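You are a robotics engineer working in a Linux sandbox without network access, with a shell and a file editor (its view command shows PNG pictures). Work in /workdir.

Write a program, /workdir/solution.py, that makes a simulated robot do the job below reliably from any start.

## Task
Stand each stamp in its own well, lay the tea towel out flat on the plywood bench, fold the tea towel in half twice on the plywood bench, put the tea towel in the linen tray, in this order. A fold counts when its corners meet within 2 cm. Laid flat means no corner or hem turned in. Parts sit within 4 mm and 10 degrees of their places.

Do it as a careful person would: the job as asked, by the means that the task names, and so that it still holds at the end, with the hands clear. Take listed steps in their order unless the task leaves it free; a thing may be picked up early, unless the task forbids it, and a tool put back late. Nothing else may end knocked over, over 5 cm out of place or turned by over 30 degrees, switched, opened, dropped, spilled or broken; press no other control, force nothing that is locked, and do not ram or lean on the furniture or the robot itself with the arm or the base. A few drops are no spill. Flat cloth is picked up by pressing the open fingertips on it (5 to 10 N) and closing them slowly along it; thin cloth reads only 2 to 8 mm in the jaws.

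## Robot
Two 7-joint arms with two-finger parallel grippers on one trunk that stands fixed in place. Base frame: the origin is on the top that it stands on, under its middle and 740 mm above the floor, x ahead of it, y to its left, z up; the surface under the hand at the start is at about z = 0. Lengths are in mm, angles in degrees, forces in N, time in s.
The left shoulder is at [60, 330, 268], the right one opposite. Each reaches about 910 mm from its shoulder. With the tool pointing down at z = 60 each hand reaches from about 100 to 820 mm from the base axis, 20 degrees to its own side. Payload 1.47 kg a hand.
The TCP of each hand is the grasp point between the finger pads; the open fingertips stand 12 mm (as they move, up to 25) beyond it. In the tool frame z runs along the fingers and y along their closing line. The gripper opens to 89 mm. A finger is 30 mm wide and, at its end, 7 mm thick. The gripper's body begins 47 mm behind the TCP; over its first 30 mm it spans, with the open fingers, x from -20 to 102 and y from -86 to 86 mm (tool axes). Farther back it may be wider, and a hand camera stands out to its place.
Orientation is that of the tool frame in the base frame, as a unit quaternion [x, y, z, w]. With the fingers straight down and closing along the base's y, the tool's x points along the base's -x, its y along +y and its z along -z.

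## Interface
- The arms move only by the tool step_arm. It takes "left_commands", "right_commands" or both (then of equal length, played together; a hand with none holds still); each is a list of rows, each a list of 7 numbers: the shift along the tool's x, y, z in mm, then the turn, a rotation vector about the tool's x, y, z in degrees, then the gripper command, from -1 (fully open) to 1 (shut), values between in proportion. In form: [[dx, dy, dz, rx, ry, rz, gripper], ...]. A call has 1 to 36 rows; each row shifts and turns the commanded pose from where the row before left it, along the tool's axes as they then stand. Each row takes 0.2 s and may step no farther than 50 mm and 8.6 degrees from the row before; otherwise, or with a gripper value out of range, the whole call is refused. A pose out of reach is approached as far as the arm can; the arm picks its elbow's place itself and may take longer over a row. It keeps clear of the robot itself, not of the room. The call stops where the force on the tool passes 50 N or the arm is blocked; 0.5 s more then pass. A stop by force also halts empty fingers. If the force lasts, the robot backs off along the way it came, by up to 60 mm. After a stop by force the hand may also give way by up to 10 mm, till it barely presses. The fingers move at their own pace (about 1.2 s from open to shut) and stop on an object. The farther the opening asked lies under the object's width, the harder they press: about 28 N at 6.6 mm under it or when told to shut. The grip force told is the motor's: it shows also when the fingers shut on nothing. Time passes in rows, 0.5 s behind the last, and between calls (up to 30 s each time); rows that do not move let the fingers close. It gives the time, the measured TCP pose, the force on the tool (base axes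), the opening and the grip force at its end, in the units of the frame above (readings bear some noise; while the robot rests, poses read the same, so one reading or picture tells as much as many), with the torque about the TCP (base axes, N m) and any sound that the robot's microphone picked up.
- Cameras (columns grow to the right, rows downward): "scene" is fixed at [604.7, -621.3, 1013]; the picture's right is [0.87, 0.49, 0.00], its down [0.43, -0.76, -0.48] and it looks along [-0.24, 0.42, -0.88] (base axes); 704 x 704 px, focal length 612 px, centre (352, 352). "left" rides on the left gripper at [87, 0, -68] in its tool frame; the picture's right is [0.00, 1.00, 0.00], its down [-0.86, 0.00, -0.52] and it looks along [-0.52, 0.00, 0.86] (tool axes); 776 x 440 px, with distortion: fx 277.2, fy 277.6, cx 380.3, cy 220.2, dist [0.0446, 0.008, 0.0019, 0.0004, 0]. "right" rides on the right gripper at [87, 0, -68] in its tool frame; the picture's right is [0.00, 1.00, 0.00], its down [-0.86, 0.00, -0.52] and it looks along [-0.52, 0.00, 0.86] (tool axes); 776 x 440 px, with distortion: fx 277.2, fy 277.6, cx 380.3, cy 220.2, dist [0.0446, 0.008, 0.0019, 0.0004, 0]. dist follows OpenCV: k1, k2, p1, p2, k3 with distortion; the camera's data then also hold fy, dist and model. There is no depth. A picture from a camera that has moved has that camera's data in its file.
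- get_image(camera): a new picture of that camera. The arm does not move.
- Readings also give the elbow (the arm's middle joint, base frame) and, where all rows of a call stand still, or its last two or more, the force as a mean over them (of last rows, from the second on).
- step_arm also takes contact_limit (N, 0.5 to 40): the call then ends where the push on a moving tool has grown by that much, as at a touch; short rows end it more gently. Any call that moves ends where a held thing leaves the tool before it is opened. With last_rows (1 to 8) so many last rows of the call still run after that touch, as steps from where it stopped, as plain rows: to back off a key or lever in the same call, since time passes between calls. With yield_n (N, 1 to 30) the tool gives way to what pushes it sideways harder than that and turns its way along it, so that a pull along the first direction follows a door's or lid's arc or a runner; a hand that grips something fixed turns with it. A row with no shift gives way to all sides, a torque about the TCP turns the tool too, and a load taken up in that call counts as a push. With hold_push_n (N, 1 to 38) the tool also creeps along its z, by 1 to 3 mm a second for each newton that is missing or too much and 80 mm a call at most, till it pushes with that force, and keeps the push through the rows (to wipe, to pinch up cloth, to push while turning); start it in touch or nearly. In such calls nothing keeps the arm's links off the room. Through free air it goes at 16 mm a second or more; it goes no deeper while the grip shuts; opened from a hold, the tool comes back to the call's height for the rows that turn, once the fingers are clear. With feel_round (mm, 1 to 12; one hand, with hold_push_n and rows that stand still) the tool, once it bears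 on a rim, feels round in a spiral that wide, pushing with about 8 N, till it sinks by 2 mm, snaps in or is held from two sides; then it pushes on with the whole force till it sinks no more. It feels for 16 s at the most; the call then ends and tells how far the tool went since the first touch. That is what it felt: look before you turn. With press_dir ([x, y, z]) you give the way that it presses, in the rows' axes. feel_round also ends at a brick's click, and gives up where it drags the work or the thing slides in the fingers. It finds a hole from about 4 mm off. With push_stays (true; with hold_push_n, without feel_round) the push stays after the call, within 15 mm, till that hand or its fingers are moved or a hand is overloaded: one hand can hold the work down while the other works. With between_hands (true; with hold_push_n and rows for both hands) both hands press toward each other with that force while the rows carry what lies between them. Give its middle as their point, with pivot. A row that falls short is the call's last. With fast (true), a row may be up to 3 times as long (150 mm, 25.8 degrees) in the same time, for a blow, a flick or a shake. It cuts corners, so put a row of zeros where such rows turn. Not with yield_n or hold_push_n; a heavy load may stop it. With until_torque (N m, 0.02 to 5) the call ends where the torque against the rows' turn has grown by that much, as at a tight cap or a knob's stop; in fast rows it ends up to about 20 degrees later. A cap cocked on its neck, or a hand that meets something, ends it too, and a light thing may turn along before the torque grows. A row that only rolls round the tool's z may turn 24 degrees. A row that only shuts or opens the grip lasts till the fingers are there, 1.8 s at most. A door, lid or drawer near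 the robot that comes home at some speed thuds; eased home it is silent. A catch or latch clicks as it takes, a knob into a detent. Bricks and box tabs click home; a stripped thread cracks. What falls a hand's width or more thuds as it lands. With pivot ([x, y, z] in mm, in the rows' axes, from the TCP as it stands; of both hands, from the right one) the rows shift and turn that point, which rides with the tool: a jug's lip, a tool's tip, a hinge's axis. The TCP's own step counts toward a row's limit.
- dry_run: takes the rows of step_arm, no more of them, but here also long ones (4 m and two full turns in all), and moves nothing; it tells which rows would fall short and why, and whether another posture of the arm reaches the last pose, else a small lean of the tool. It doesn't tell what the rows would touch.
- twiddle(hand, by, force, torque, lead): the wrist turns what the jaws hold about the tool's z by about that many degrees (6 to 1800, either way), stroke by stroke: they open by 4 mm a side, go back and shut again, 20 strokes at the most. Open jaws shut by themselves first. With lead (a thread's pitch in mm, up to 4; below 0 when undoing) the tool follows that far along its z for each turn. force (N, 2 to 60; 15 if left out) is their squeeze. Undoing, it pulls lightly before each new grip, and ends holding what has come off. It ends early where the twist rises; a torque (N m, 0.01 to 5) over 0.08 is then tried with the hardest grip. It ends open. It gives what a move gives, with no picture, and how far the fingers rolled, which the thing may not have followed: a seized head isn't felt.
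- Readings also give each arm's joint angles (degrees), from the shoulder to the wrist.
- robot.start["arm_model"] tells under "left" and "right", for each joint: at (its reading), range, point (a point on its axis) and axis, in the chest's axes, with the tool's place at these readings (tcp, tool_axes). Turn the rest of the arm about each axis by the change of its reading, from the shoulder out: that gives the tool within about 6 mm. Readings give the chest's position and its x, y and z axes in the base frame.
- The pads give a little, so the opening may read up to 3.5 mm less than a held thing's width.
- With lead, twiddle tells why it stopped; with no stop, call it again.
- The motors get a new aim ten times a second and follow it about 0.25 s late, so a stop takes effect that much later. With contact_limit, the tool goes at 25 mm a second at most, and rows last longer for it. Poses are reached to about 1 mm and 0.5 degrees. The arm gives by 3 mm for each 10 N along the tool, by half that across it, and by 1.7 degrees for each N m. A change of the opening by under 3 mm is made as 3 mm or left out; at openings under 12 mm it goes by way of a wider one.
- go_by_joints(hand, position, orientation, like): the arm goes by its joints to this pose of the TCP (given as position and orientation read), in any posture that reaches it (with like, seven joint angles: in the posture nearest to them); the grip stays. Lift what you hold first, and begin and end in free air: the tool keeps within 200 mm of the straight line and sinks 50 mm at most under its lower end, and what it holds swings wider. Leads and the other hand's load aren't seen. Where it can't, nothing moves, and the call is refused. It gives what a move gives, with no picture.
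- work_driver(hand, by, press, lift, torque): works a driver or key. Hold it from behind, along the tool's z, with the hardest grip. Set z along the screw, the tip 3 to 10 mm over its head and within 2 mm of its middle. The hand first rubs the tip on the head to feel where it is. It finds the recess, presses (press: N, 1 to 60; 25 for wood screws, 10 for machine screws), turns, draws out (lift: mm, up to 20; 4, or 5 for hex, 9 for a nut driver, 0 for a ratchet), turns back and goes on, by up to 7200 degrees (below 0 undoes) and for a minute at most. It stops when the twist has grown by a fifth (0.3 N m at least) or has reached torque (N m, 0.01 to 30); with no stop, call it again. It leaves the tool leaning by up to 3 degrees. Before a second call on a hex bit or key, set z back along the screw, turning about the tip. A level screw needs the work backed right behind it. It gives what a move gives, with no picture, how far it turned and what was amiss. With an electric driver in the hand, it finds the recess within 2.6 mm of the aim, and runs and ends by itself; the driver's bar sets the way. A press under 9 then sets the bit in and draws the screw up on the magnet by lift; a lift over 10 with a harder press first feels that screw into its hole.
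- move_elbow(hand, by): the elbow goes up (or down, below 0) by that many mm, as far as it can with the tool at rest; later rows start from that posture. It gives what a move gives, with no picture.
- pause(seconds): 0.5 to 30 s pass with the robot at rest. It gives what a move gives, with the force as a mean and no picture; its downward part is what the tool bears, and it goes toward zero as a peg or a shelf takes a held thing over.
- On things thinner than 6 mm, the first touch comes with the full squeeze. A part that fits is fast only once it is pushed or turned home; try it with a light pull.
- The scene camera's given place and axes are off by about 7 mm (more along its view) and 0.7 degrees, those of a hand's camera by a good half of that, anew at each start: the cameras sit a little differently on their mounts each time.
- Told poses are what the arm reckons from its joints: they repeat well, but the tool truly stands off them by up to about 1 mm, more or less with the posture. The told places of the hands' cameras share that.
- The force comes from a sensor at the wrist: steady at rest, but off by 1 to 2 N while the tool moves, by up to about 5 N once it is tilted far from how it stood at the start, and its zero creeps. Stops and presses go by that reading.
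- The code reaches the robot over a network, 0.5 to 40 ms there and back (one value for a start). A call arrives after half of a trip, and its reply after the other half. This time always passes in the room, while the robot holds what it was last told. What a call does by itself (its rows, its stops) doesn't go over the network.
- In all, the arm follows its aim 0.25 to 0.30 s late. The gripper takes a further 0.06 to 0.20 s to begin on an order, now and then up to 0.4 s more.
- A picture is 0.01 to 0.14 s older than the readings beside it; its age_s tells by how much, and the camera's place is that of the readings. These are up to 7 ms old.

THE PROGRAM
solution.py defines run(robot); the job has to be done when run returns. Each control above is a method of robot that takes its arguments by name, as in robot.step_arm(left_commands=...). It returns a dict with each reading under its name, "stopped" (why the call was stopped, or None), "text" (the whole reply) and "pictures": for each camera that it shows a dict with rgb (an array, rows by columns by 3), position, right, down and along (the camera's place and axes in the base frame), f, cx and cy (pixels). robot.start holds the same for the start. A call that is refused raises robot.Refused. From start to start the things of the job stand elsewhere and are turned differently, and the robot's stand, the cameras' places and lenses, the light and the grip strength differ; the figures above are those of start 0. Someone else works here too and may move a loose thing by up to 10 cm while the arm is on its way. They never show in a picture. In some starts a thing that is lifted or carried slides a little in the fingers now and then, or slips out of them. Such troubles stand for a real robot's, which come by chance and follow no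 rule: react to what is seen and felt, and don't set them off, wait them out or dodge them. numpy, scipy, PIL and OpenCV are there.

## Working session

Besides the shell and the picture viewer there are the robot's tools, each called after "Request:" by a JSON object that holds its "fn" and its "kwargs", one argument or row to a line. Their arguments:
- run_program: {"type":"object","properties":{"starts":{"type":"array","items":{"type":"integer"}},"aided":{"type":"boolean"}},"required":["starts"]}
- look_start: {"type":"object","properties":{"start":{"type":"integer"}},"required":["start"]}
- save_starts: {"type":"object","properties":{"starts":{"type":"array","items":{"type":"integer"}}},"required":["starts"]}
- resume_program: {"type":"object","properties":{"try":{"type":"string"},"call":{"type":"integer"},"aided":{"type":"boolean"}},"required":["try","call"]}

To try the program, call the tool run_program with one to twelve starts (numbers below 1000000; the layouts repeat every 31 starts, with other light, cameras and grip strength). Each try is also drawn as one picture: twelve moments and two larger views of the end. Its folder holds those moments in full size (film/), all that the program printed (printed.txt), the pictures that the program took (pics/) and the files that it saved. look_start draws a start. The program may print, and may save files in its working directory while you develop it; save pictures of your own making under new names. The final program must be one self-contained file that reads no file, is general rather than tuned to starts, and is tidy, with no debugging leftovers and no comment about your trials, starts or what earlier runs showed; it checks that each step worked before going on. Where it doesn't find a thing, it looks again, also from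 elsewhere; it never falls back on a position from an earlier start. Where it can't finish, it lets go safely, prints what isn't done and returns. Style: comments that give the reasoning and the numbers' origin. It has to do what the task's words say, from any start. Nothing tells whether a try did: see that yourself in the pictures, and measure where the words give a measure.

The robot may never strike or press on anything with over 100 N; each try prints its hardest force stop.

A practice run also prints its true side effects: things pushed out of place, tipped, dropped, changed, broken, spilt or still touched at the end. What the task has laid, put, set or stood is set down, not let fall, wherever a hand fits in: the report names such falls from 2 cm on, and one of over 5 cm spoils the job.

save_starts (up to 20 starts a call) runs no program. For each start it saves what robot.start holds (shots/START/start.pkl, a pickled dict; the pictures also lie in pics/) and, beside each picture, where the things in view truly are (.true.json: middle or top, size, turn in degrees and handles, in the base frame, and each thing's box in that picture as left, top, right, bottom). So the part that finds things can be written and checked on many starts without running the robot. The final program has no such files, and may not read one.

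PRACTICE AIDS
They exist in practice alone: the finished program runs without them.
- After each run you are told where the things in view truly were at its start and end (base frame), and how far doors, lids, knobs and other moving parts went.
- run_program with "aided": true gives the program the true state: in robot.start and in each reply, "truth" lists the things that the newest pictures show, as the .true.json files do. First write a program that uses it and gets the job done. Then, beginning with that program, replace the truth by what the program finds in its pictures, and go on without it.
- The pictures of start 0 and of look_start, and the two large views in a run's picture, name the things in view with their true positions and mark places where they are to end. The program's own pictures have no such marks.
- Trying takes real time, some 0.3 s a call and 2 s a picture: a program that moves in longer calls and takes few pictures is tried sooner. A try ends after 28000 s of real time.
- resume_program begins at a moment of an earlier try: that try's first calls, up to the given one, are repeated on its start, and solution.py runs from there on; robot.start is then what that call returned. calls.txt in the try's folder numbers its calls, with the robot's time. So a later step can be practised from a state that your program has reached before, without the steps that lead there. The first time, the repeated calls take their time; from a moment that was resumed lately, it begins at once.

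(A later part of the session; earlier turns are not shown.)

```bash
cd /workdir && cat src/00_head.py src/05_debug.py src/10_geom.py src/20_view.py src/50_arms.py
```

```text
import cv2
import numpy as np
from scipy.spatial.transform import Rotation
import pickle, time  #DBG
np.set_printoptions(precision=1, suppress=True, linewidth=200)  #DBG
LOG, NOTES, TRUTH = [], [], {}  #DBG
def note(*a): NOTES.append(" ".join(map(str, a)))  #DBG
def say(*a): note(*a); print(*a)  #DBG
def remember(**k): LOG[-1].update(k)  #DBG
def picture(arms, c): arms.robot.get_image(camera=c)  #DBG
def trace(arms, hands): note("     t", arms.now["time"], "#%d" % arms.robot.calls, *["%s%s w%s F%s E%s" % (h[0], np.round(arms.pose(h)[:6], 1).tolist(), arms.width(h), arms.force(h).tolist(), np.int32(arms.now[h + "_elbow"]).tolist()) for h in hands], arms.now["stopped"] or "")  #DBG
def compare(s):  #DBG
    t = TRUTH.get(NAMES[s.k] + " stamp")  #DBG
    if t: note("  truth", NAMES[s.k], s.point([-5.25 * (s.k == 2), 0, 26]) - t["centre"], t["tilt"], round(s.tilt), round(nearest(bearing(s.axes[:, 0]) - t["yaw"] - [0, 0, 30, 30, 90, 90, 90, -18][s.k], 0, SYMMETRY[s.k]), 1))  #DBG
class Spy:  #DBG
    def __init__(self, r): self.r, self.start, self.Refused, self.calls, self.last = r, r.start, r.Refused, 0, r.start  #DBG
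    def __getattr__(self, name):  #DBG
        def call(**k):  #DBG
            self.calls += 1  #DBG
            out = getattr(self.r, name)(**k)  #DBG
            if name == "get_image":  #DBG
                T = {t["name"]: t for t in out.get("truth") or []}  #DBG
                TRUTH.update(T)  #DBG
                pic = dict(out["pictures"][k["camera"]])  #DBG
                pic["rgb"] = cv2.imencode(".png", np.ascontiguousarray(pic["rgb"]), [cv2.IMWRITE_PNG_COMPRESSION, 1])[1]  #DBG
                LOG.append(dict(cam=k["camera"], pic=pic, truth=T, call=self.calls, now={a: b for a, b in self.last.items() if a not in ("pictures", "truth", "arm_model")}))  #DBG
                note("     pic", len(LOG) - 1, k["camera"])  #DBG
            elif name != "dry_run": self.last = out  #DBG
            return out  #DBG
        return call  #DBG
    def save(self):  #DBG
        pickle.dump(LOG, open("log.pkl", "wb")); open("notes.txt", "w").write("\n".join(NOTES) + "\n")  #DBG
X = dict(bite=[0, 17, 20, 0, 28], scoop=[0, 4.5, 7, 0, 12], sweep=18, carry="spine", flips=0)  #DBG
def tw(tag, **k):  #DBG
    t = TRUTH.get("tea towel"); remember(tag=tag, **k); note("  TRUTH", tag, t and (t["lies_open"], t["top_z"], np.int32(t["own_corners"]).tolist()))  #DBG
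def snap(arms, tag, cam): picture(arms, cam); tw(tag)  #DBG
def gaps():  #DBG
    t = TRUTH.get("tea towel")  #DBG
    if t: c = np.array(t["own_corners"]); return [int(np.linalg.norm(c[i] - c[j])) for i, j in ((0, 1), (2, 3), (0, 3), (1, 2), (0, 2), (1, 3))]  #DBG


# ---------------------------------------------------------------- geometry

def unit(v):
    v = np.asarray(v, float)
    return v / np.maximum(np.linalg.norm(v, axis=-1, keepdims=True), 1e-9)


def heading(deg):
    return np.array([np.cos(np.radians(deg)), np.sin(np.radians(deg))])


def bearing(v):
    return float(np.degrees(np.arctan2(v[1], v[0])))


def nearest(angle, to, period=360.0):
    """The angle, shifted by whole periods, that lies nearest to another."""
    return to + (angle - to + period / 2) % period - period / 2


def turned(points, deg):
    c, s = heading(deg)
    return np.asarray(points, float) @ np.array([[c, s], [-s, c]])


def at_height(points, z):
    points = np.asarray(points, float)
    return np.concatenate([points, np.broadcast_to(z, points.shape[:-1])[..., None]], -1)


def spin(vector):
    """Rotation matrix of a rotation vector in degrees."""
    return cv2.Rodrigues(np.radians(np.asarray(vector, float)))[0]


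def ring(count, rx, ry, first=0.0):
    a = np.radians(first + np.arange(count) * 360.0 / count)
    return np.stack([rx * np.cos(a), ry * np.sin(a)], -1)


def rectangle(length, width):
    return np.array([[1, 1], [-1, 1], [-1, -1], [1, -1]]) * [length / 2, width / 2]


def grown(polygon, by):
    """A convex, counter-clockwise polygon with every side moved outward."""
    side = unit(np.roll(polygon, -1, 0) - polygon)
    after = np.stack([side[:, 1], -side[:, 0]], -1)
    before = np.roll(after, 1, 0)
    return polygon + by * (after + before) / (1 + (after * before).sum(1, keepdims=True))


def along_edges(starts, ends, step):
    """Points about a step apart on straight edges: points, directions, edge numbers."""
    counts = np.maximum(1, np.round(np.linalg.norm(ends - starts, axis=1) / step)).astype(int)
    edge = np.repeat(np.arange(len(counts)), counts)
    share = (np.arange(len(edge)) - (np.cumsum(counts) - counts)[edge] + 0.5) / counts[edge]
    span = (ends - starts)[edge]
    return starts[edge] + share[:, None] * span, unit(span), edge


def outline(polygon, step):
    return along_edges(polygon, np.roll(polygon, -1, 0), step)[:2]


def box_distance(points, box):
    """Distance from points to a box (middle, yaw, size) seen from above; below 0 inside it."""
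    middle, yaw, size = box
    over = np.abs(turned(np.asarray(points)[..., :2] - middle, -yaw)) - np.asarray(size) / 2
    return np.linalg.norm(np.maximum(over, 0), axis=-1) + np.minimum(over.max(-1), 0)


def within(points, polygon, margin=0.0):
    """Which points lie in a convex, counter-clockwise polygon that has grown by `margin`."""
    side = unit(np.roll(polygon, -1, 0) - polygon)
    offset = points[..., None, :] - polygon
    return (offset[..., 0] * side[:, 1] - offset[..., 1] * side[:, 0]).max(-1) < margin


def hull_of(points):
    """Numbers of the points that form their convex hull, counter-clockwise."""
    return cv2.convexHull(np.float32(points), returnPoints=False).ravel()


def crossing(origins, directions):
    """The point nearest to several rays."""
    flat = [np.eye(3) - np.outer(d, d) for d in directions]
    return np.linalg.lstsq(np.concatenate(flat), np.concatenate([f @ o for f, o in zip(flat, origins)]),
                           rcond=None)[0]


def solve(residuals, start, rounds=3):
    """Gauss-Newton on a few parameters that are all of the order of mm and degrees."""
    x = np.array(start, float)
    for _ in range(rounds):
        r = residuals(x)
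        jacobian = np.stack([(residuals(x + 0.01 * e) - r) / 0.01 for e in np.eye(len(x))], 1)
        x -= np.linalg.solve(jacobian.T @ jacobian + 1e-4 * np.eye(len(x)), jacobian.T @ r)
    return x


# ---------------------------------------------------------------- pictures

# The handles, the wells' rims and the towel's print share eight colours, in this order.
RED, BLUE, GREEN, YELLOW, ORANGE, PURPLE, PINK, TEAL = range(8)
PAINTS = [(225, 85, 75), (75, 115, 195), (90, 165, 85), (240, 200, 60),
          (245, 165, 85), (165, 115, 205), (245, 165, 200), (95, 195, 195)]
# Where each lies in hue (degrees) and saturation, from deep shade to glare. Wood borders on
# orange and yellow, and the board on teal, so these three begin at a higher saturation.
GAMUTS = [[(-2, .33), (12, .40), (15, 1), (-12, 1), (-12, .58), (-1, .54)],
          [(201, .25), (238, .2), (238, 1), (201, 1)],
          [(78, .28), (140, .22), (147, .4), (147, 1), (78, 1)],
          [(33, .72), (45, .52), (56, .38), (68, .36), (68, 1), (32, 1)],
          [(16, .5), (25, .56), (32, .68), (32, 1), (16, 1)],
          [(246, .15), (292, .14), (316, .38), (300, 1), (246, 1)],
          [(294, .07), (338, .08), (358, .36), (358, .54), (334, .6), (302, .2)],
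          [(152, .36), (197, .37), (197, 1), (152, 1)]]


def gamut_table(corners):
    """A gamut with soft borders, to be looked up by saturation (per cent) and hue."""
    table = np.zeros((101, 3 * 360), np.float32)
    cv2.fillPoly(table, [np.int32(np.multiply(corners, [1, 100]) + [360, 0])], 1.0)
    return cv2.GaussianBlur(table, (0, 0), 1.8).reshape(101, 3, 360).sum(1)


GAMUT_TABLES = [gamut_table(corners) for corners in GAMUTS]


def sample(image, pixels):
    """Bilinear look-up at an array of (column, row); zero outside the picture."""
    flat = np.asarray(pixels, np.float32).reshape(-1, 2)
    count = len(flat)
    rows = np.zeros((count // 1024 + 1, 1024, 2), np.float32)  # remap takes no long rows
    rows.reshape(-1, 2)[:count] = flat
    values = cv2.remap(image, rows, None, cv2.INTER_LINEAR)
    values = values.reshape(-1, *image.shape[2:])[:count]
    return values.reshape(*np.shape(pixels)[:-1], *image.shape[2:])


def ramp(value, low, high):
    return np.clip((value - low) / (high - low), 0, 1)


class View:
    """A picture and its camera. `mount` corrects the told place of the camera:
    a shift (mm) and a turn (degrees), both in the camera's own axes."""

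    def __init__(self, picture, mount=np.zeros(6)):
        self.rgb = cv2.GaussianBlur(np.asarray(picture["rgb"], np.float32), (0, 0), 0.8)
        u, _, vt = np.linalg.svd(np.array([picture[k] for k in ("right", "down", "along")], float))
        self.told = np.array(picture["position"], float), u @ vt
        self.focal = np.array([picture["f"], picture.get("fy", picture["f"])], float)
        self.centre = np.array([picture["cx"], picture["cy"]], float)
        self.dist = np.array(picture.get("dist", np.zeros(5)), float)
        self.hsv = cv2.cvtColor(self.rgb / 255, cv2.COLOR_RGB2HSV)
        self.maps = {}
        self.covers = []  # outlines (pixels) of things that are known to stand in the way
        self.remount(mount)

    def remount(self, mount):
        position, axes = self.told
        self.position = position + mount[:3] @ axes
        self.axes = spin(mount[3:]).T @ axes

    def project(self, points):
        q = (np.asarray(points, float) - self.position) @ self.axes.T
        x, y = (q[..., i] / np.maximum(q[..., 2], 1.0) for i in (0, 1))
        k1, k2, p1, p2, k3 = self.dist
        r = np.minimum(x * x + y * y, 9.0)
        radial = 1 + r * (k1 + r * (k2 + r * k3))
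        return np.stack([x * radial + 2 * p1 * x * y + p2 * (r + 2 * x * x),
                         y * radial + 2 * p2 * x * y + p1 * (r + 2 * y * y)], -1) * self.focal + self.centre

    def rays(self, pixels):
        """Directions in the base frame in which these pixels look."""
        lens = np.array([[self.focal[0], 0, self.centre[0]], [0, self.focal[1], self.centre[1]], [0, 0, 1]])
        flat = cv2.undistortPoints(np.reshape(pixels, (-1, 1, 2)).astype(float), lens, self.dist)
        return unit(at_height(flat.reshape(np.shape(pixels)), 1.0) @ self.axes)

    def scale(self, point):
        """Pixels per mm at a point."""
        return self.focal[0] / max((point - self.position) @ self.axes[2], 20.0)

    def sees(self, points, margin=3):
        pixels = self.project(points)
        return ((pixels >= margin) & (pixels < np.array(self.rgb.shape[1::-1]) - margin)).all(-1)

    def cover(self, points):
        pixels = self.project(points)
        self.covers.append(pixels[hull_of(pixels)])

    def shows(self, points, margin=3):
        """Which points are in the picture with nothing known in front of them."""
        shown, pixels = self.sees(points, margin), self.project(points)
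        for polygon in self.covers:
            shown = shown & ~within(pixels, polygon, margin)
        return shown

    def colour(self, k):
        """How surely each pixel has colour k, from 0 to 1."""
        if k not in self.maps:
            hue, saturation, value = cv2.split(self.hsv)
            inside = GAMUT_TABLES[k][np.int32(saturation * 100 + 0.5), np.int32(hue + 0.5) % 360]
            self.maps[k] = np.float32(inside * ramp(value, 0.18, 0.28))  # black has no hue to trust
        return self.maps[k]

    def across(self, points, directions):
        """Pixels of points on edges, and the edges' normals in the picture."""
        pixels = self.project(points)
        along = unit(self.project(points + 0.5 * directions) - pixels)
        return pixels, np.stack([along[..., 1], -along[..., 0]], -1)

    def contrast(self, pixels, normals):
        """Change of colour over two pixels across an edge, relative to the brightness there."""
        a, b = sample(self.rgb, pixels + normals), sample(self.rgb, pixels - normals)
        return np.linalg.norm(a - b, axis=-1) / (np.linalg.norm(a + b, axis=-1) / 2 + 60)

    def snap(self, points, directions, reach, width=0.0):
        """The picture's edges within `reach` pixels of a model's: pixels, normals, weights.
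        With a `width` (mm, on level ground) it finds the middle of painted lines instead."""
        pixels, normals = self.across(points, directions)
        steps = np.linspace(-reach, reach, 2 * int(2 * reach) + 1)
        line = pixels[:, None] + steps[:, None] * normals[:, None]
        strength = self.contrast(line, normals[:, None])
        if width:
            border = self.project(points + width / 2 * np.cross(directions, [0, 0, 1])) - pixels
            border = ((border * normals).sum(-1, keepdims=True) * normals)[:, None]
            strength = np.sqrt(self.contrast(line + border, normals[:, None])
                               * self.contrast(line - border, normals[:, None]))
        peak = np.zeros_like(strength, bool)
        peak[:, 1:-1] = (strength[:, 1:-1] >= strength[:, :-2]) & (strength[:, 1:-1] > strength[:, 2:])
        best = (np.sqrt(strength) * peak * np.exp(-(steps / reach) ** 2)).argmax(1)
        each, inner = np.arange(len(best)), np.clip(best, 1, len(steps) - 2)
        before, top, after = (strength[each, inner + i] for i in (-1, 0, 1))
        fine = np.clip(0.5 * (after - before) / np.maximum(2 * top - before - after, 1e-6), -1, 1)
        offset = steps[inner] + fine * (steps[1] - steps[0])
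        weight = peak[each, best] * ramp(top, 0.02, 0.12) * self.shows(points)
        weight = weight / (1 + (2 * offset / reach) ** 2)
        return pixels + offset[:, None] * normals, normals, np.sqrt(weight)

    def misfit(self, points, found):
        pixels, normals, weights = found
        return ((self.project(points) - pixels) * normals).sum(-1) * weights


class Grid:
    """A map of the bench from above, with cells of `step` mm; rows run along x."""

    def __init__(self, low, high, step):
        self.low, self.step = np.array(low, float), step
        self.xy = np.stack(np.meshgrid(np.arange(low[0], high[0], step),
                                       np.arange(low[1], high[1], step), indexing="ij"), -1)

    def pixels(self, view, z):
        return view.project(at_height(self.xy, z)).astype(np.float32)

    def draw(self, view, image, z):
        return sample(image, self.pixels(view, z))

    def read(self, image, points):
        return sample(image, ((np.asarray(points)[..., :2] - self.low) / self.step)[..., ::-1])

    def peak(self, image):
        return self.xy[np.unravel_index(image.argmax(), image.shape)]


# ---------------------------------------------------------------- the arms

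LEFT, RIGHT = "left", "right"
SHOULDER = {LEFT: np.array([60.0, 330.0]), RIGHT: np.array([60.0, -330.0])}
SHOULDER_HEIGHT = 268.0
WRIST, WRIST_OFFSET = 247.0, 76.0  # the wrist's bend lies that far behind the TCP and beside the tool's axis
DOWN = np.diag([-1.0, 1.0, -1.0])  # the tool's axes with the fingers straight down, at yaw 0
WIDE = 89.0                        # the gripper's full opening
TIP = 24.5                         # from the TCP to the ends of nearly shut fingers
CAMERA = np.array([87.0, 0.0, -68.0])  # the hand camera in the tool's axes


class Trouble(Exception):
    """A step didn't go as planned. The caller looks again and tries anew."""


def pose(point, yaw, opening, pitch=0.0, roll=0.0):
    """A hand's pose as seven numbers that can be interpolated. The camera looks along the yaw's
    heading from behind the fingers; a pitch above 0 leans the hand over with the camera on top."""
    return np.array([*point, yaw, pitch, roll, opening], float)


def tool_axes(p):
    return Rotation.from_euler("ZYX", p[3:6], degrees=True).as_matrix() @ DOWN


def pose_of(position, axes, about_yaw, opening):
    yaw, pitch, roll = Rotation.from_matrix(axes @ DOWN).as_euler("ZYX", degrees=True)
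    return pose(position, nearest(yaw, about_yaw), opening, pitch, roll)


def changed(p, z=None, opening=None, up=0.0, back=0.0):
    """A pose at another height or opening, raised, or drawn back along the fingers."""
    p = p.copy()
    p[:3] += np.array([0, 0, up]) - back * tool_axes(p)[:, 2]
    p[2] = p[2] if z is None else z
    p[6] = p[6] if opening is None else opening
    return p


def easy_yaw(hand, point):
    """The yaw at which the wrist is in the middle of its 175 degrees to either side."""
    return bearing(np.asarray(point)[:2] - SHOULDER[hand]) - 180


def tip_pose(hand, tip, yaw, opening, lean=(0.0, 0.0), level=False):
    """The pose with the fingertips at a point. The hand's top leans by `lean` (degrees toward x and y), and
    by as much more as the arm needs: upper arm and forearm make 649 mm, the elbow folds no tighter than
    to 245 mm, and with a high wrist nearer than 300 mm it would stick out behind, at the wall.
    With `level` the hand only leans so that both fingertips stay equally high."""
    away = tip[:2] - SHOULDER[hand]
    toward = heading(yaw) if level else unit(away) if np.linalg.norm(away) > 450 else heading(0)
    for more in sorted(range(-40, 41), key=abs):
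        axes = spin(np.cross([0, 0, 1], [*lean + more * toward, 0])) @ tool_axes(pose([0, 0, 0], yaw, 0))
        wrist = tip - (TIP + WRIST) * axes[:, 2] - [*SHOULDER[hand], SHOULDER_HEIGHT]
        out, up = np.hypot(*wrist[:2]), wrist[2]
        if out > 245 + 55 * ramp(up, 0, 180) and np.hypot(out - WRIST_OFFSET, up) < 635:
            break
    return pose_of(tip - TIP * axes[:, 2] + [0, 0, 15 * abs(axes[2, 0])], axes, yaw, opening)


class Arms:
    """Both arms, moved by poses. step_arm counts from the pose last commanded, and its readings
    scatter by 0.3 mm, so that pose is kept here and only drawn a little toward each reading."""

    def __init__(self, robot):
        self.robot, self.now = robot, robot.start
        self.mount = {hand: np.zeros(6) for hand in SHOULDER}
        self.poses = {hand: self.reading(hand, self.width(hand)) for hand in SHOULDER}

    def width(self, hand):
        return self.now[hand + "_gripper_width"]

    def force(self, hand):
        return np.array(self.now[hand + "_force"], float)

    def pose(self, hand):
        return self.poses[hand].copy()

    def tip(self, hand):
        return changed(self.pose(hand), back=-TIP)[:3]

    def reading(self, hand, opening):
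        """The measured pose, with the yaw counted on through full turns as the wrist has it."""
        position = self.now[hand + "_position"]
        wrist = self.now[hand + "_joint angles"][6] * (1 if hand == LEFT else -1)
        axes = Rotation.from_quat(self.now[hand + "_orientation"]).as_matrix()
        return pose_of(position, axes, easy_yaw(hand, position) + wrist, opening)

    def step(self, paths, **options):
        """One call of step_arm. Returns None on arrival, or else why it ended early."""
        self.now = self.robot.step_arm(
            **{hand + "_commands": self.rows(hand, path) for hand, path in paths.items()}, **options)
        ended, pressing = self.now["stopped"], "hold_push_n" in options
        for hand, path in paths.items():
            off = self.reading(hand, path[-1][6]) - path[-1]
            off[3] = off[3] if abs(off[3]) < 270 else nearest(off[3], 0)
            if not (ended or pressing) and (np.linalg.norm(off[:3]) > 8 or np.abs(off[3:6]).max() > 5):
                ended = "the %s arm fell short" % hand
            self.poses[hand] = path[-1] + off * (1.0 if ended or pressing else 0.25)
        trace(self, paths)  #DBG
        return ended

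    def rows(self, hand, poses):
        here = self.pose(hand)
        position, axes, rows = here[:3], tool_axes(here), []
        for p in poses:
            shift = (p[:3] - position) @ axes
            turn = Rotation.from_matrix(axes.T @ tool_axes(p)).as_rotvec(degrees=True)
            shift *= 49.5 / max(49.5, np.linalg.norm(shift))
            turn *= 8.55 / max(8.55, np.linalg.norm(turn))
            rows.append(np.round([*shift, *turn, np.clip(1 - 2 * p[6] / WIDE, -1, 1)], 4).tolist())
            position, axes = position + axes @ shift, axes @ spin(turn)
        return rows

    def move(self, paths, step=45.0, **options):
        """Take one hand or both through lists of poses, at up to `step` mm a row.
        Returns None on arrival, or else why the move ended early."""
        count = len(next(iter(paths.values())))
        points = np.array([[self.pose(hand), *path] for hand, path in paths.items()])
        poses = []
        for i in range(count):
            change = points[:, i + 1] - points[:, i]
            rows = int(np.ceil(max(1, np.linalg.norm(change[:, :3], axis=1).max() / step,
                                   np.abs(change[:, 3:6]).sum(1).max() / 8.4)))
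            poses += [points[:, i] + change * (row + 1) / rows for row in range(rows)]
        for first in range(0, len(poses), 35):
            part = np.array(poses[first:first + 35])
            if not options:
                part = np.concatenate([part, part[-1:]])  # a row of rest lets the late arm catch up
            ended = self.step({hand: part[:, i] for i, hand in enumerate(paths)}, **options)
            if ended and not self.now["stopped"]:  # an arm that only lagged gets there with a second call
                note("     short", self.now["text"][:200].replace("\n", " "))  #DBG
                here = np.array([self.pose(hand) for hand in paths])
                part = part[np.abs(part - here)[..., :6].sum((1, 2)).argmin():]
                ended = self.step({hand: part[:, i] for i, hand in enumerate(paths)}, **options)
            if ended:
                return ended
        return None

    def raise_elbow(self, hand):
        """As the wrist turns, the elbow drifts sideways, toward the walls. At its highest it is back in line."""
        here = self.pose(hand)
        reach = (here[:3] - WRIST * tool_axes(here)[:, 2])[:2] - SHOULDER[hand]
        aside = turned(self.now[hand + "_elbow"][:2] - SHOULDER[hand], -bearing(reach))[1]
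        if abs(aside) > 50:
            before = self.now[hand + "_elbow"]  #DBG
            self.now = self.robot.move_elbow(hand=hand, by=150)
            note("     elbow", hand, int(aside), before, self.now[hand + "_elbow"], self.reading(hand, here[6]) - here, self.now["time"])  #DBG

    def go(self, paths, step=45.0):
        """A move through free air, which has to arrive."""
        for hand, path in paths.items():
            if np.abs(np.array(path) - self.pose(hand))[:, :4].max() > 90:
                self.raise_elbow(hand)
        stopped = self.move(paths, step)
        if stopped:
            raise Trouble(stopped)

    def grip(self, openings, **options):
        """Move only the fingers; such a row lasts till they are there."""
        self.step({hand: [changed(self.pose(hand), opening=opening)] for hand, opening in openings.items()},
                  **options)

    def travel(self, hand, aim, height):
        """Up to a height that clears everything, across, and down to a pose."""
        here = self.pose(hand)
        self.go({hand: [changed(here, z=max(here[2], height)), changed(aim, z=max(aim[2], height)), aim]})

    def look(self, hand):
        """A picture of the hand's camera, in which the places of its own fingers are known."""
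        view = View(self.robot.get_image(camera=hand)["pictures"][hand], self.mount[hand])
        here, half = self.pose(hand), self.width(hand) / 2
        tip = 12 + (TIP - 11.5) * np.sqrt(max(1 - (2 * half / WIDE) ** 2, 0))  # they swing on an arc
        for side in (-1, 1):
            finger = [[x, side * y, z] for x in (-15, 15) for y, z in
                      ((half, tip), (half + 9, tip), (half, -30), (half + 30, -30))]
            view.cover(here[:3] + finger @ tool_axes(here).T)
        return view
```

```bash
cd /workdir && cat src/70_towel.py src/90_main.py mk.py build.sh bx.sh
```

```text
# ---------------------------------------------------------------- seeing the towel

# The towel's own axes: u along its long hems, v along its short ones, from its middle. Both faces
# bear 7 by 5 shapes, and their colour steps on by one in a row and by three in a column.
TOWEL = np.array([422.0, 302.0])
CELLS = np.array([(column, row) for column in range(7) for row in range(5)])
SPOTS = (CELLS - [3, 2]) * [56.5, 56.7]
INKS = (CELLS @ [1, 3]) % 8
INK_HUES = [(352, 15), (200, 240), (72, 149), (38, 72), (15, 38), (240, 298), (298, 352), (149, 200)]
INK_AREAS = np.array([450.0, 450, 300, 400, 450, 440, 280, 390])
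BENCH_MAP = Grid([30, -520], [760, 420], 1.5)


def disc(diameter):
    """A round kernel of that many mm on the bench's map."""
    return cv2.getStructuringElement(cv2.MORPH_ELLIPSE, (int(diameter / BENCH_MAP.step) | 1,) * 2)


def find_shapes(image):
    """The print's shapes on the bench's map: rows of x, y, colour and the share of the shape that shows."""
    hue, saturation, value = cv2.split(cv2.cvtColor(image / 255, cv2.COLOR_RGB2HSV))
    saturation *= value > 0.2
    hue -= 6 * ramp(value, 0.96, 1.0) * (hue > 25) * (hue < 72)  # glare turns orange toward yellow
    ground = cv2.morphologyEx(saturation, cv2.MORPH_OPEN, disc(34))
    ink = saturation - ground
    # Half of a shape's strength marks its true border, however blurred the picture is.
    inked = (ink > 0.5 * cv2.dilate(ink, np.ones((7, 7)))) & (ink > 0.1) & (ground < 0.33)
    found = []
    for k, (low, high) in enumerate(INK_HUES):
        mask = cv2.morphologyEx(np.uint8(inked & ((hue - low) % 360 < (high - low) % 360)),
                                cv2.MORPH_OPEN, np.ones((3, 3)))
        count, labels, boxes, middles = cv2.connectedComponentsWithStats(mask)
        for i in range(1, count):
            column, row, width, height, area = boxes[i]
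            share = area * BENCH_MAP.step ** 2 / INK_AREAS[k]
            patch = np.s_[row:row + height, column:column + width]
            strength = saturation[patch][labels[patch] == i].max()
            if 0.2 < share < 1.9 and max(width, height) < 36 and strength > (0.48 if k in (YELLOW, ORANGE) else 0.22):
                found.append((*BENCH_MAP.low + BENCH_MAP.step * middles[i, ::-1], k, share))
    return np.array(found).reshape(-1, 4)


def readings_of(shapes):
    """All pairs of a shape's number and a cell that has its colour."""
    return np.nonzero(shapes[:, 2, None] == INKS)


def label_shapes(shapes):
    """Which shape lies in each cell of the print (-1: none), however the towel is crumpled.
    Cloth doesn't stretch, which rules readings out, and where it lies smooth, neighbours keep
    their spacing, which speaks for one. A beam search takes the shapes one by one."""
    shape, cell = readings_of(shapes)
    places, shares = shapes[shape, :2], np.minimum(shapes[shape, 3] + 0.2, 1)
    apart = np.linalg.norm(places[:, None] - places, axis=-1)
    along = np.linalg.norm(SPOTS[cell][:, None] - SPOTS[cell], axis=-1)
    smooth = np.exp(-((apart - along) / 9) ** 2)
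    gain = np.outer(shares, shares) * ((along < 60) * (0.3 + 0.7 * smooth) + (along // 20 == 3) * 0.5 * smooth)
    gain -= np.maximum(apart - 1.06 * along - 10, 0) / 8
    gain[along == 0] = -99
    gaps = np.linalg.norm(shapes[:, None, :2] - shapes[:, :2], axis=-1)
    order = [int(((gaps < 90) @ np.minimum(shapes[:, 3], 1)).argmax())]
    while len(order) < len(shapes):
        gap = gaps[order].min(0) / np.minimum(shapes[:, 3], 0.8)
        gap[order] = np.inf
        order.append(int(gap.argmin()))
    scores, chosen = np.zeros(1), np.zeros((1, len(shape)))
    for i in order:
        options = np.flatnonzero(shape == i)
        scores = np.column_stack([scores[:, None] + chosen @ gain[:, options] - 0.15, scores])
        beam, option = np.unravel_index(np.argsort(-scores, axis=None)[:1500], scores.shape)
        scores, chosen = scores[beam, option], chosen[beam]
        taken = option < len(options)
        chosen[taken, options[option[taken]]] = 1
    labels = np.full(len(CELLS), -1)
    labels[cell[chosen[0] > 0]] = shape[chosen[0] > 0]
    return labels


class Sheet:
    """Where a smooth part of the towel lies; `face` is -1 where its other side is up."""

    def __init__(self, middle, yaw, face):
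        self.middle, self.yaw, self.face = np.array(middle, float), yaw, face

    def point(self, own):
        return self.middle + turned(np.multiply(own, [1, self.face]), self.yaw)

    def own(self, points):
        return turned(points - self.middle, -self.yaw) * [1, self.face]


def sheet_through(own, places, face, weights=None):
    """The sheet that best brings points in the towel's own axes to these places."""
    weights = np.ones(len(own)) if weights is None else weights
    a, b = np.multiply(own, [1, face]) @ [1, 1j], np.asarray(places) @ [1, 1j]
    a0, b0 = np.average(a, weights=weights), np.average(b, weights=weights)
    yaw = np.degrees(np.angle((weights * (b - b0) * np.conj(a - a0)).sum()))
    return Sheet([b0.real, b0.imag] - turned([a0.real, a0.imag], yaw), yaw, face)


def misses(sheet, shapes):
    """For each cell, the distance from where it should lie to the nearest shape of its colour,
    and that shape's number."""
    gaps = np.linalg.norm(sheet.point(SPOTS)[:, None] - shapes[:, :2], axis=-1)
    gaps[INKS[:, None] != shapes[:, 2]] = 999
    return gaps.min(1), gaps.argmin(1)


def find_sheet(shapes, cells, faces=(1, -1)):
    """The sheet on which most of these cells (a mask) show; None if fewer than four do."""
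    shape, cell = readings_of(shapes)
    whole = cells[cell] & (shapes[shape, 3] > 0.6)
    places, own = shapes[shape[whole], :2], SPOTS[cell[whole]]
    apart, along = (np.linalg.norm(p[:, None] - p, axis=-1) for p in (places, own))
    pairs = np.argwhere(np.triu((np.abs(apart - along) < 7) & (along > 50) & (along < 90)))
    sheets = [sheet_through(own[pair], places[pair], face) for pair in pairs for face in faces]
    sheet = max(sheets, key=lambda s: ramp(misses(s, shapes)[0][cells], 18, 4).sum(), default=None)
    for reach in (18, 12, 12):
        if sheet is None:
            break
        gaps, numbers = misses(sheet, shapes)
        near = cells & (gaps < reach) & (shapes[numbers, 3] > 0.6)
        sheet = sheet_through(SPOTS[near], shapes[numbers[near], :2], sheet.face) if near.sum() > 3 else None
    return sheet


class Sighting:
    """What one picture shows of the towel, outside some boxes that hold other things."""

    def __init__(self, view, boxes, z=2.0):
        self.image = BENCH_MAP.draw(view, view.rgb, z)
        self.hidden = ~view.shows(at_height(BENCH_MAP.xy, z))
        shapes = find_shapes(self.image)
        self.shapes = shapes[np.min([box_distance(shapes[:, :2], box) for box in boxes], 0) > 5]
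        labels = label_shapes(self.shapes) if len(self.shapes) else np.full(len(CELLS), -1)
        self.known = labels >= 0
        if self.known.sum() < 4:
            raise Trouble("the tea towel isn't in sight")
        self.places = self.shapes[labels, :2]
        self.shares = self.shapes[labels, 3] * self.known
        # The colour cast varies, so tints are measured from the cloth's own in this very picture.
        tint = self.image / (self.image.sum(-1, keepdims=True) + 1)
        tint -= np.median(BENCH_MAP.read(tint, self.places[self.known, None] + ring(8, 24, 24)), (0, 1))
        self.tinge, self.warmth = np.linalg.norm(tint, axis=-1), tint @ [1, 0, -1]

    def trace(self, front, boxes):
        """The towel's outline: the pale patch round the print, short of the bench's front edge."""
        light = self.image.max(-1)
        other = self.hidden | (BENCH_MAP.xy[..., 0] > front - 4) | (light < 0.45 * np.median(light[~self.hidden]))
        for box in boxes:
            other |= box_distance(BENCH_MAP.xy, box) < 2
        cells = (self.places[self.known] - BENCH_MAP.low) / BENCH_MAP.step
        blank = np.ones(light.shape, np.uint8)
        blank[tuple(np.int32(cells).T)] = 0
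        away = cv2.distanceTransform(blank, cv2.DIST_L2, 5) * BENCH_MAP.step  # from the nearest shape
        # Sheen makes the wood pale in places, so each part of the hem is held against the wood next to it.
        bare = np.float32((away > 70) & ~other)
        wood, weight = (cv2.GaussianBlur(np.float32(part), (0, 0), 16) for part in (self.tinge * bare, bare))
        woodiness = self.tinge / np.maximum((wood + 0.002 * np.median(self.tinge[bare > 0])) / (weight + 0.002), 0.012)
        other |= (woodiness > 0.65) | (away > 100)
        sure = cv2.morphologyEx(np.uint8((woodiness < 0.25) & (away < 70) & ~other), cv2.MORPH_OPEN, disc(7))
        # Between the sure parts, the sharpest edge decides.
        pale = np.uint8(cv2.watershed(np.uint8(self.image), np.int32(sure + 2 * other)) == 1)
        border = max(cv2.findContours(pale, cv2.RETR_EXTERNAL, cv2.CHAIN_APPROX_SIMPLE)[0],
                     key=lambda line: sum(cv2.pointPolygonTest(line, cell[::-1].copy(), False) > 0 for cell in cells))
        cloth = cv2.drawContours(np.zeros(pale.shape, np.float32), [border], 0, 1.0, cv2.FILLED)
        self.cloth = (cloth + cv2.dilate(cloth, np.ones((3, 3)))) / 2  # the watershed's line is half cloth
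        points = BENCH_MAP.low + BENCH_MAP.step * border[:, 0, ::-1]
        middle, _, yaw = cv2.minAreaRect(np.float32(points))
        yaw = nearest(yaw, 0, 90)
        self.box = np.array(middle), yaw, np.ptp(turned(points, -yaw), axis=0)
        self.whole = not (self.hidden & (cv2.dilate(cloth, disc(12)) > 0)).any()
        return self

    def front_edge(self, beyond):
        """The x at which the wood's warm tint drops most, all along the bench."""
        warmth = self.warmth[:, ~self.hidden[BENCH_MAP.xy[:, 0, 0] > beyond].any(0)]
        drop = np.percentile(cv2.blur(warmth[:-6] - warmth[6:], (1, 5)), 60, axis=1)
        ahead = BENCH_MAP.xy[3:-3, 0, 0]
        return float(ahead[(drop * (ahead > beyond)).argmax()])

    def reach(self, point, direction, half=10.0):
        """How far the cloth goes on from a point, on a strip to both sides of a ray."""
        steps = np.arange(-24.5, 70)
        strip = point + steps[:, None, None] * direction + np.linspace(-half, half, 7)[:, None] * turned(direction, 90)
        return float(np.percentile(BENCH_MAP.read(self.cloth, strip).sum(0), 65)) - 25

    def corner(self, guess, u, v):
        """The outline's corner near a guess; u and v point outward along its two hems."""
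        inner = guess - 20 * (u + v)
        for way in (u, v, u, v):
            inner = inner + way * (self.reach(inner, way) - 20)
        return inner + 20 * (u + v)

    def box_corner(self, ahead, left):
        """A corner of the outline, by the signs of its side."""
        middle, yaw, size = self.box
        return self.corner(middle + turned(size / 2 * [ahead, left], yaw),
                           ahead * heading(yaw), left * heading(yaw + 90))

    def patch(self, column, row):
        """The sheet through the shapes round a cell, if they lie smooth; else None."""
        cells = (np.abs(CELLS - [column, row]).max(1) <= 1) & (self.shares > 0.6)
        if cells.sum() < 3 or np.ptp(CELLS[cells], axis=0).min() == 0:
            return None
        own, places = SPOTS[cells], self.places[cells]
        error, sheet = min(((np.linalg.norm(sheet.point(own) - places, axis=1).max(), sheet) for sheet in
                            (sheet_through(own, places, face) for face in (1, -1))), key=lambda pair: pair[0])
        return sheet if error < 9 else None

    def lack(self, column, row):
        """By how much the margin outside a shape at the border falls short of its full width."""
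        sheet, cell = self.patch(column, row), 5 * column + row
        if sheet is None or self.shares[cell] < 0.6:
            return np.inf
        margin = (TOWEL / 2 - np.abs(SPOTS[cell])) * np.sign(SPOTS[cell]) * [column in (0, 6), row in (0, 4)]
        ways = [way for way in (margin, margin * [1, 0], margin * [0, 1]) if way.any()]
        return max(np.linalg.norm(way) - self.reach(self.places[cell], unit(sheet.point(way) - sheet.middle),
                                                    2.0 if way.all() else 10.0) for way in ways)

    def flatness(self):
        """The worst fault of a towel that should lie flat, in mm: of a margin, or of the print's spacing."""
        if self.shares.min() < 0.6:
            return np.inf
        places = self.places.reshape(7, 5, 2)
        steps = np.concatenate([np.linalg.norm(np.diff(places, axis=axis), axis=-1).ravel() for axis in (0, 1)])
        return max(SPOTS[1, 1] - SPOTS[0, 1] - steps.min(),
                   *[self.lack(*cell) for cell in CELLS if cell[0] in (0, 6) or cell[1] in (0, 4)])


TRAY_SIZE, TRAY_RIM, TRAY_FLOOR = (285.0, 215.0), 25.0, 4.0


def spot_tray(view, around, span):
    """The tray's box within `span` mm of a place, and how clearly it shows: white within its rim,
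    wood outside."""
    grid = Grid(np.subtract(around, span + 198), np.add(around, span + 199), 3.0)
    hue, saturation, value = cv2.split(cv2.cvtColor(grid.draw(view, view.rgb, TRAY_RIM) / 255, cv2.COLOR_RGB2HSV))
    wood = np.median(saturation[(hue > 15) & (hue < 60) & (saturation > 0.2)])
    white = np.float32((1 - 2 * ramp(saturation / wood, 0.45, 0.75)) * (value > 0.3))
    cells = np.stack(np.mgrid[-66:67, -66:67], -1) * grid.step

    def likeness(yaw):
        outside = box_distance(cells, ([0, 0], yaw, TRAY_SIZE))
        pattern = np.float32(np.clip(-outside / 3, -1, 1) * np.where(np.abs(outside) < 15, 1, 0.1 * (outside < 0)))
        score = cv2.matchTemplate(white, pattern, cv2.TM_CCORR) / np.abs(pattern).sum()
        row, column = np.unravel_index(score.argmax(), score.shape)
        return float(score.max()), tuple(grid.xy[row + 66, column + 66]), yaw

    best = max(likeness(yaw) for yaw in range(-90, 90, 5))
    score, middle, yaw = max(likeness(best[2] + turn) for turn in range(-3, 4))
    return (np.array(middle), yaw, TRAY_SIZE), score


def job(robot):
    arms = Arms(robot)
    arms.go({hand: [PARKED[hand]] for hand in PARKED})
    stamps = StampJob(arms)
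    X.update(VAR.get(ident(robot), {}))
    if X.get("stamps"):
        stamps.run()
    else:
        stamps.find_holder()
    towel = TowelJob(arms, [stamps.board, stamps.holder.box])
    if not X.get("stamps"): towel.board_side = min(towel.board_side, min((t.get('centre') or t['top'])[1] for n, t in TRUTH.items() if n.endswith(' stamp')) - 45)
    towel.run()


def run(robot):
    robot = Spy(robot)  #DBG
    try: return job(robot)  #DBG
    finally: robot.save()  #DBG
    job(robot)
import subprocess,py_compile
def mk(exp,V):
    open('/workdir/solution.py','w').write(subprocess.getoutput(f'cat /workdir/src/*.py /workdir/x2/ident.py {exp}')+'\nVAR=%r\n'%V);py_compile.compile('/workdir/solution.py',doraise=True)
#!/bin/sh
# build.sh [final]
cd /workdir
if [ "$1" = final ]; then cat src/*.py | python3 -c "
import sys
out=[];dedent=None
for l in sys.stdin.read().split('\n'):
    if l.endswith('#DBG'): continue
    out.append(l)
print('\n'.join(out).rstrip())" > solution.py
else cat src/*.py > solution.py; fi
python3 -m py_compile solution.py && wc -l solution.py
#!/bin/sh
# bx.sh 'VAR dict'
cd /workdir; (cat src/*.py x2/ident.py; echo "VAR=$1") > solution.py; python3 -m py_compile solution.py
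```

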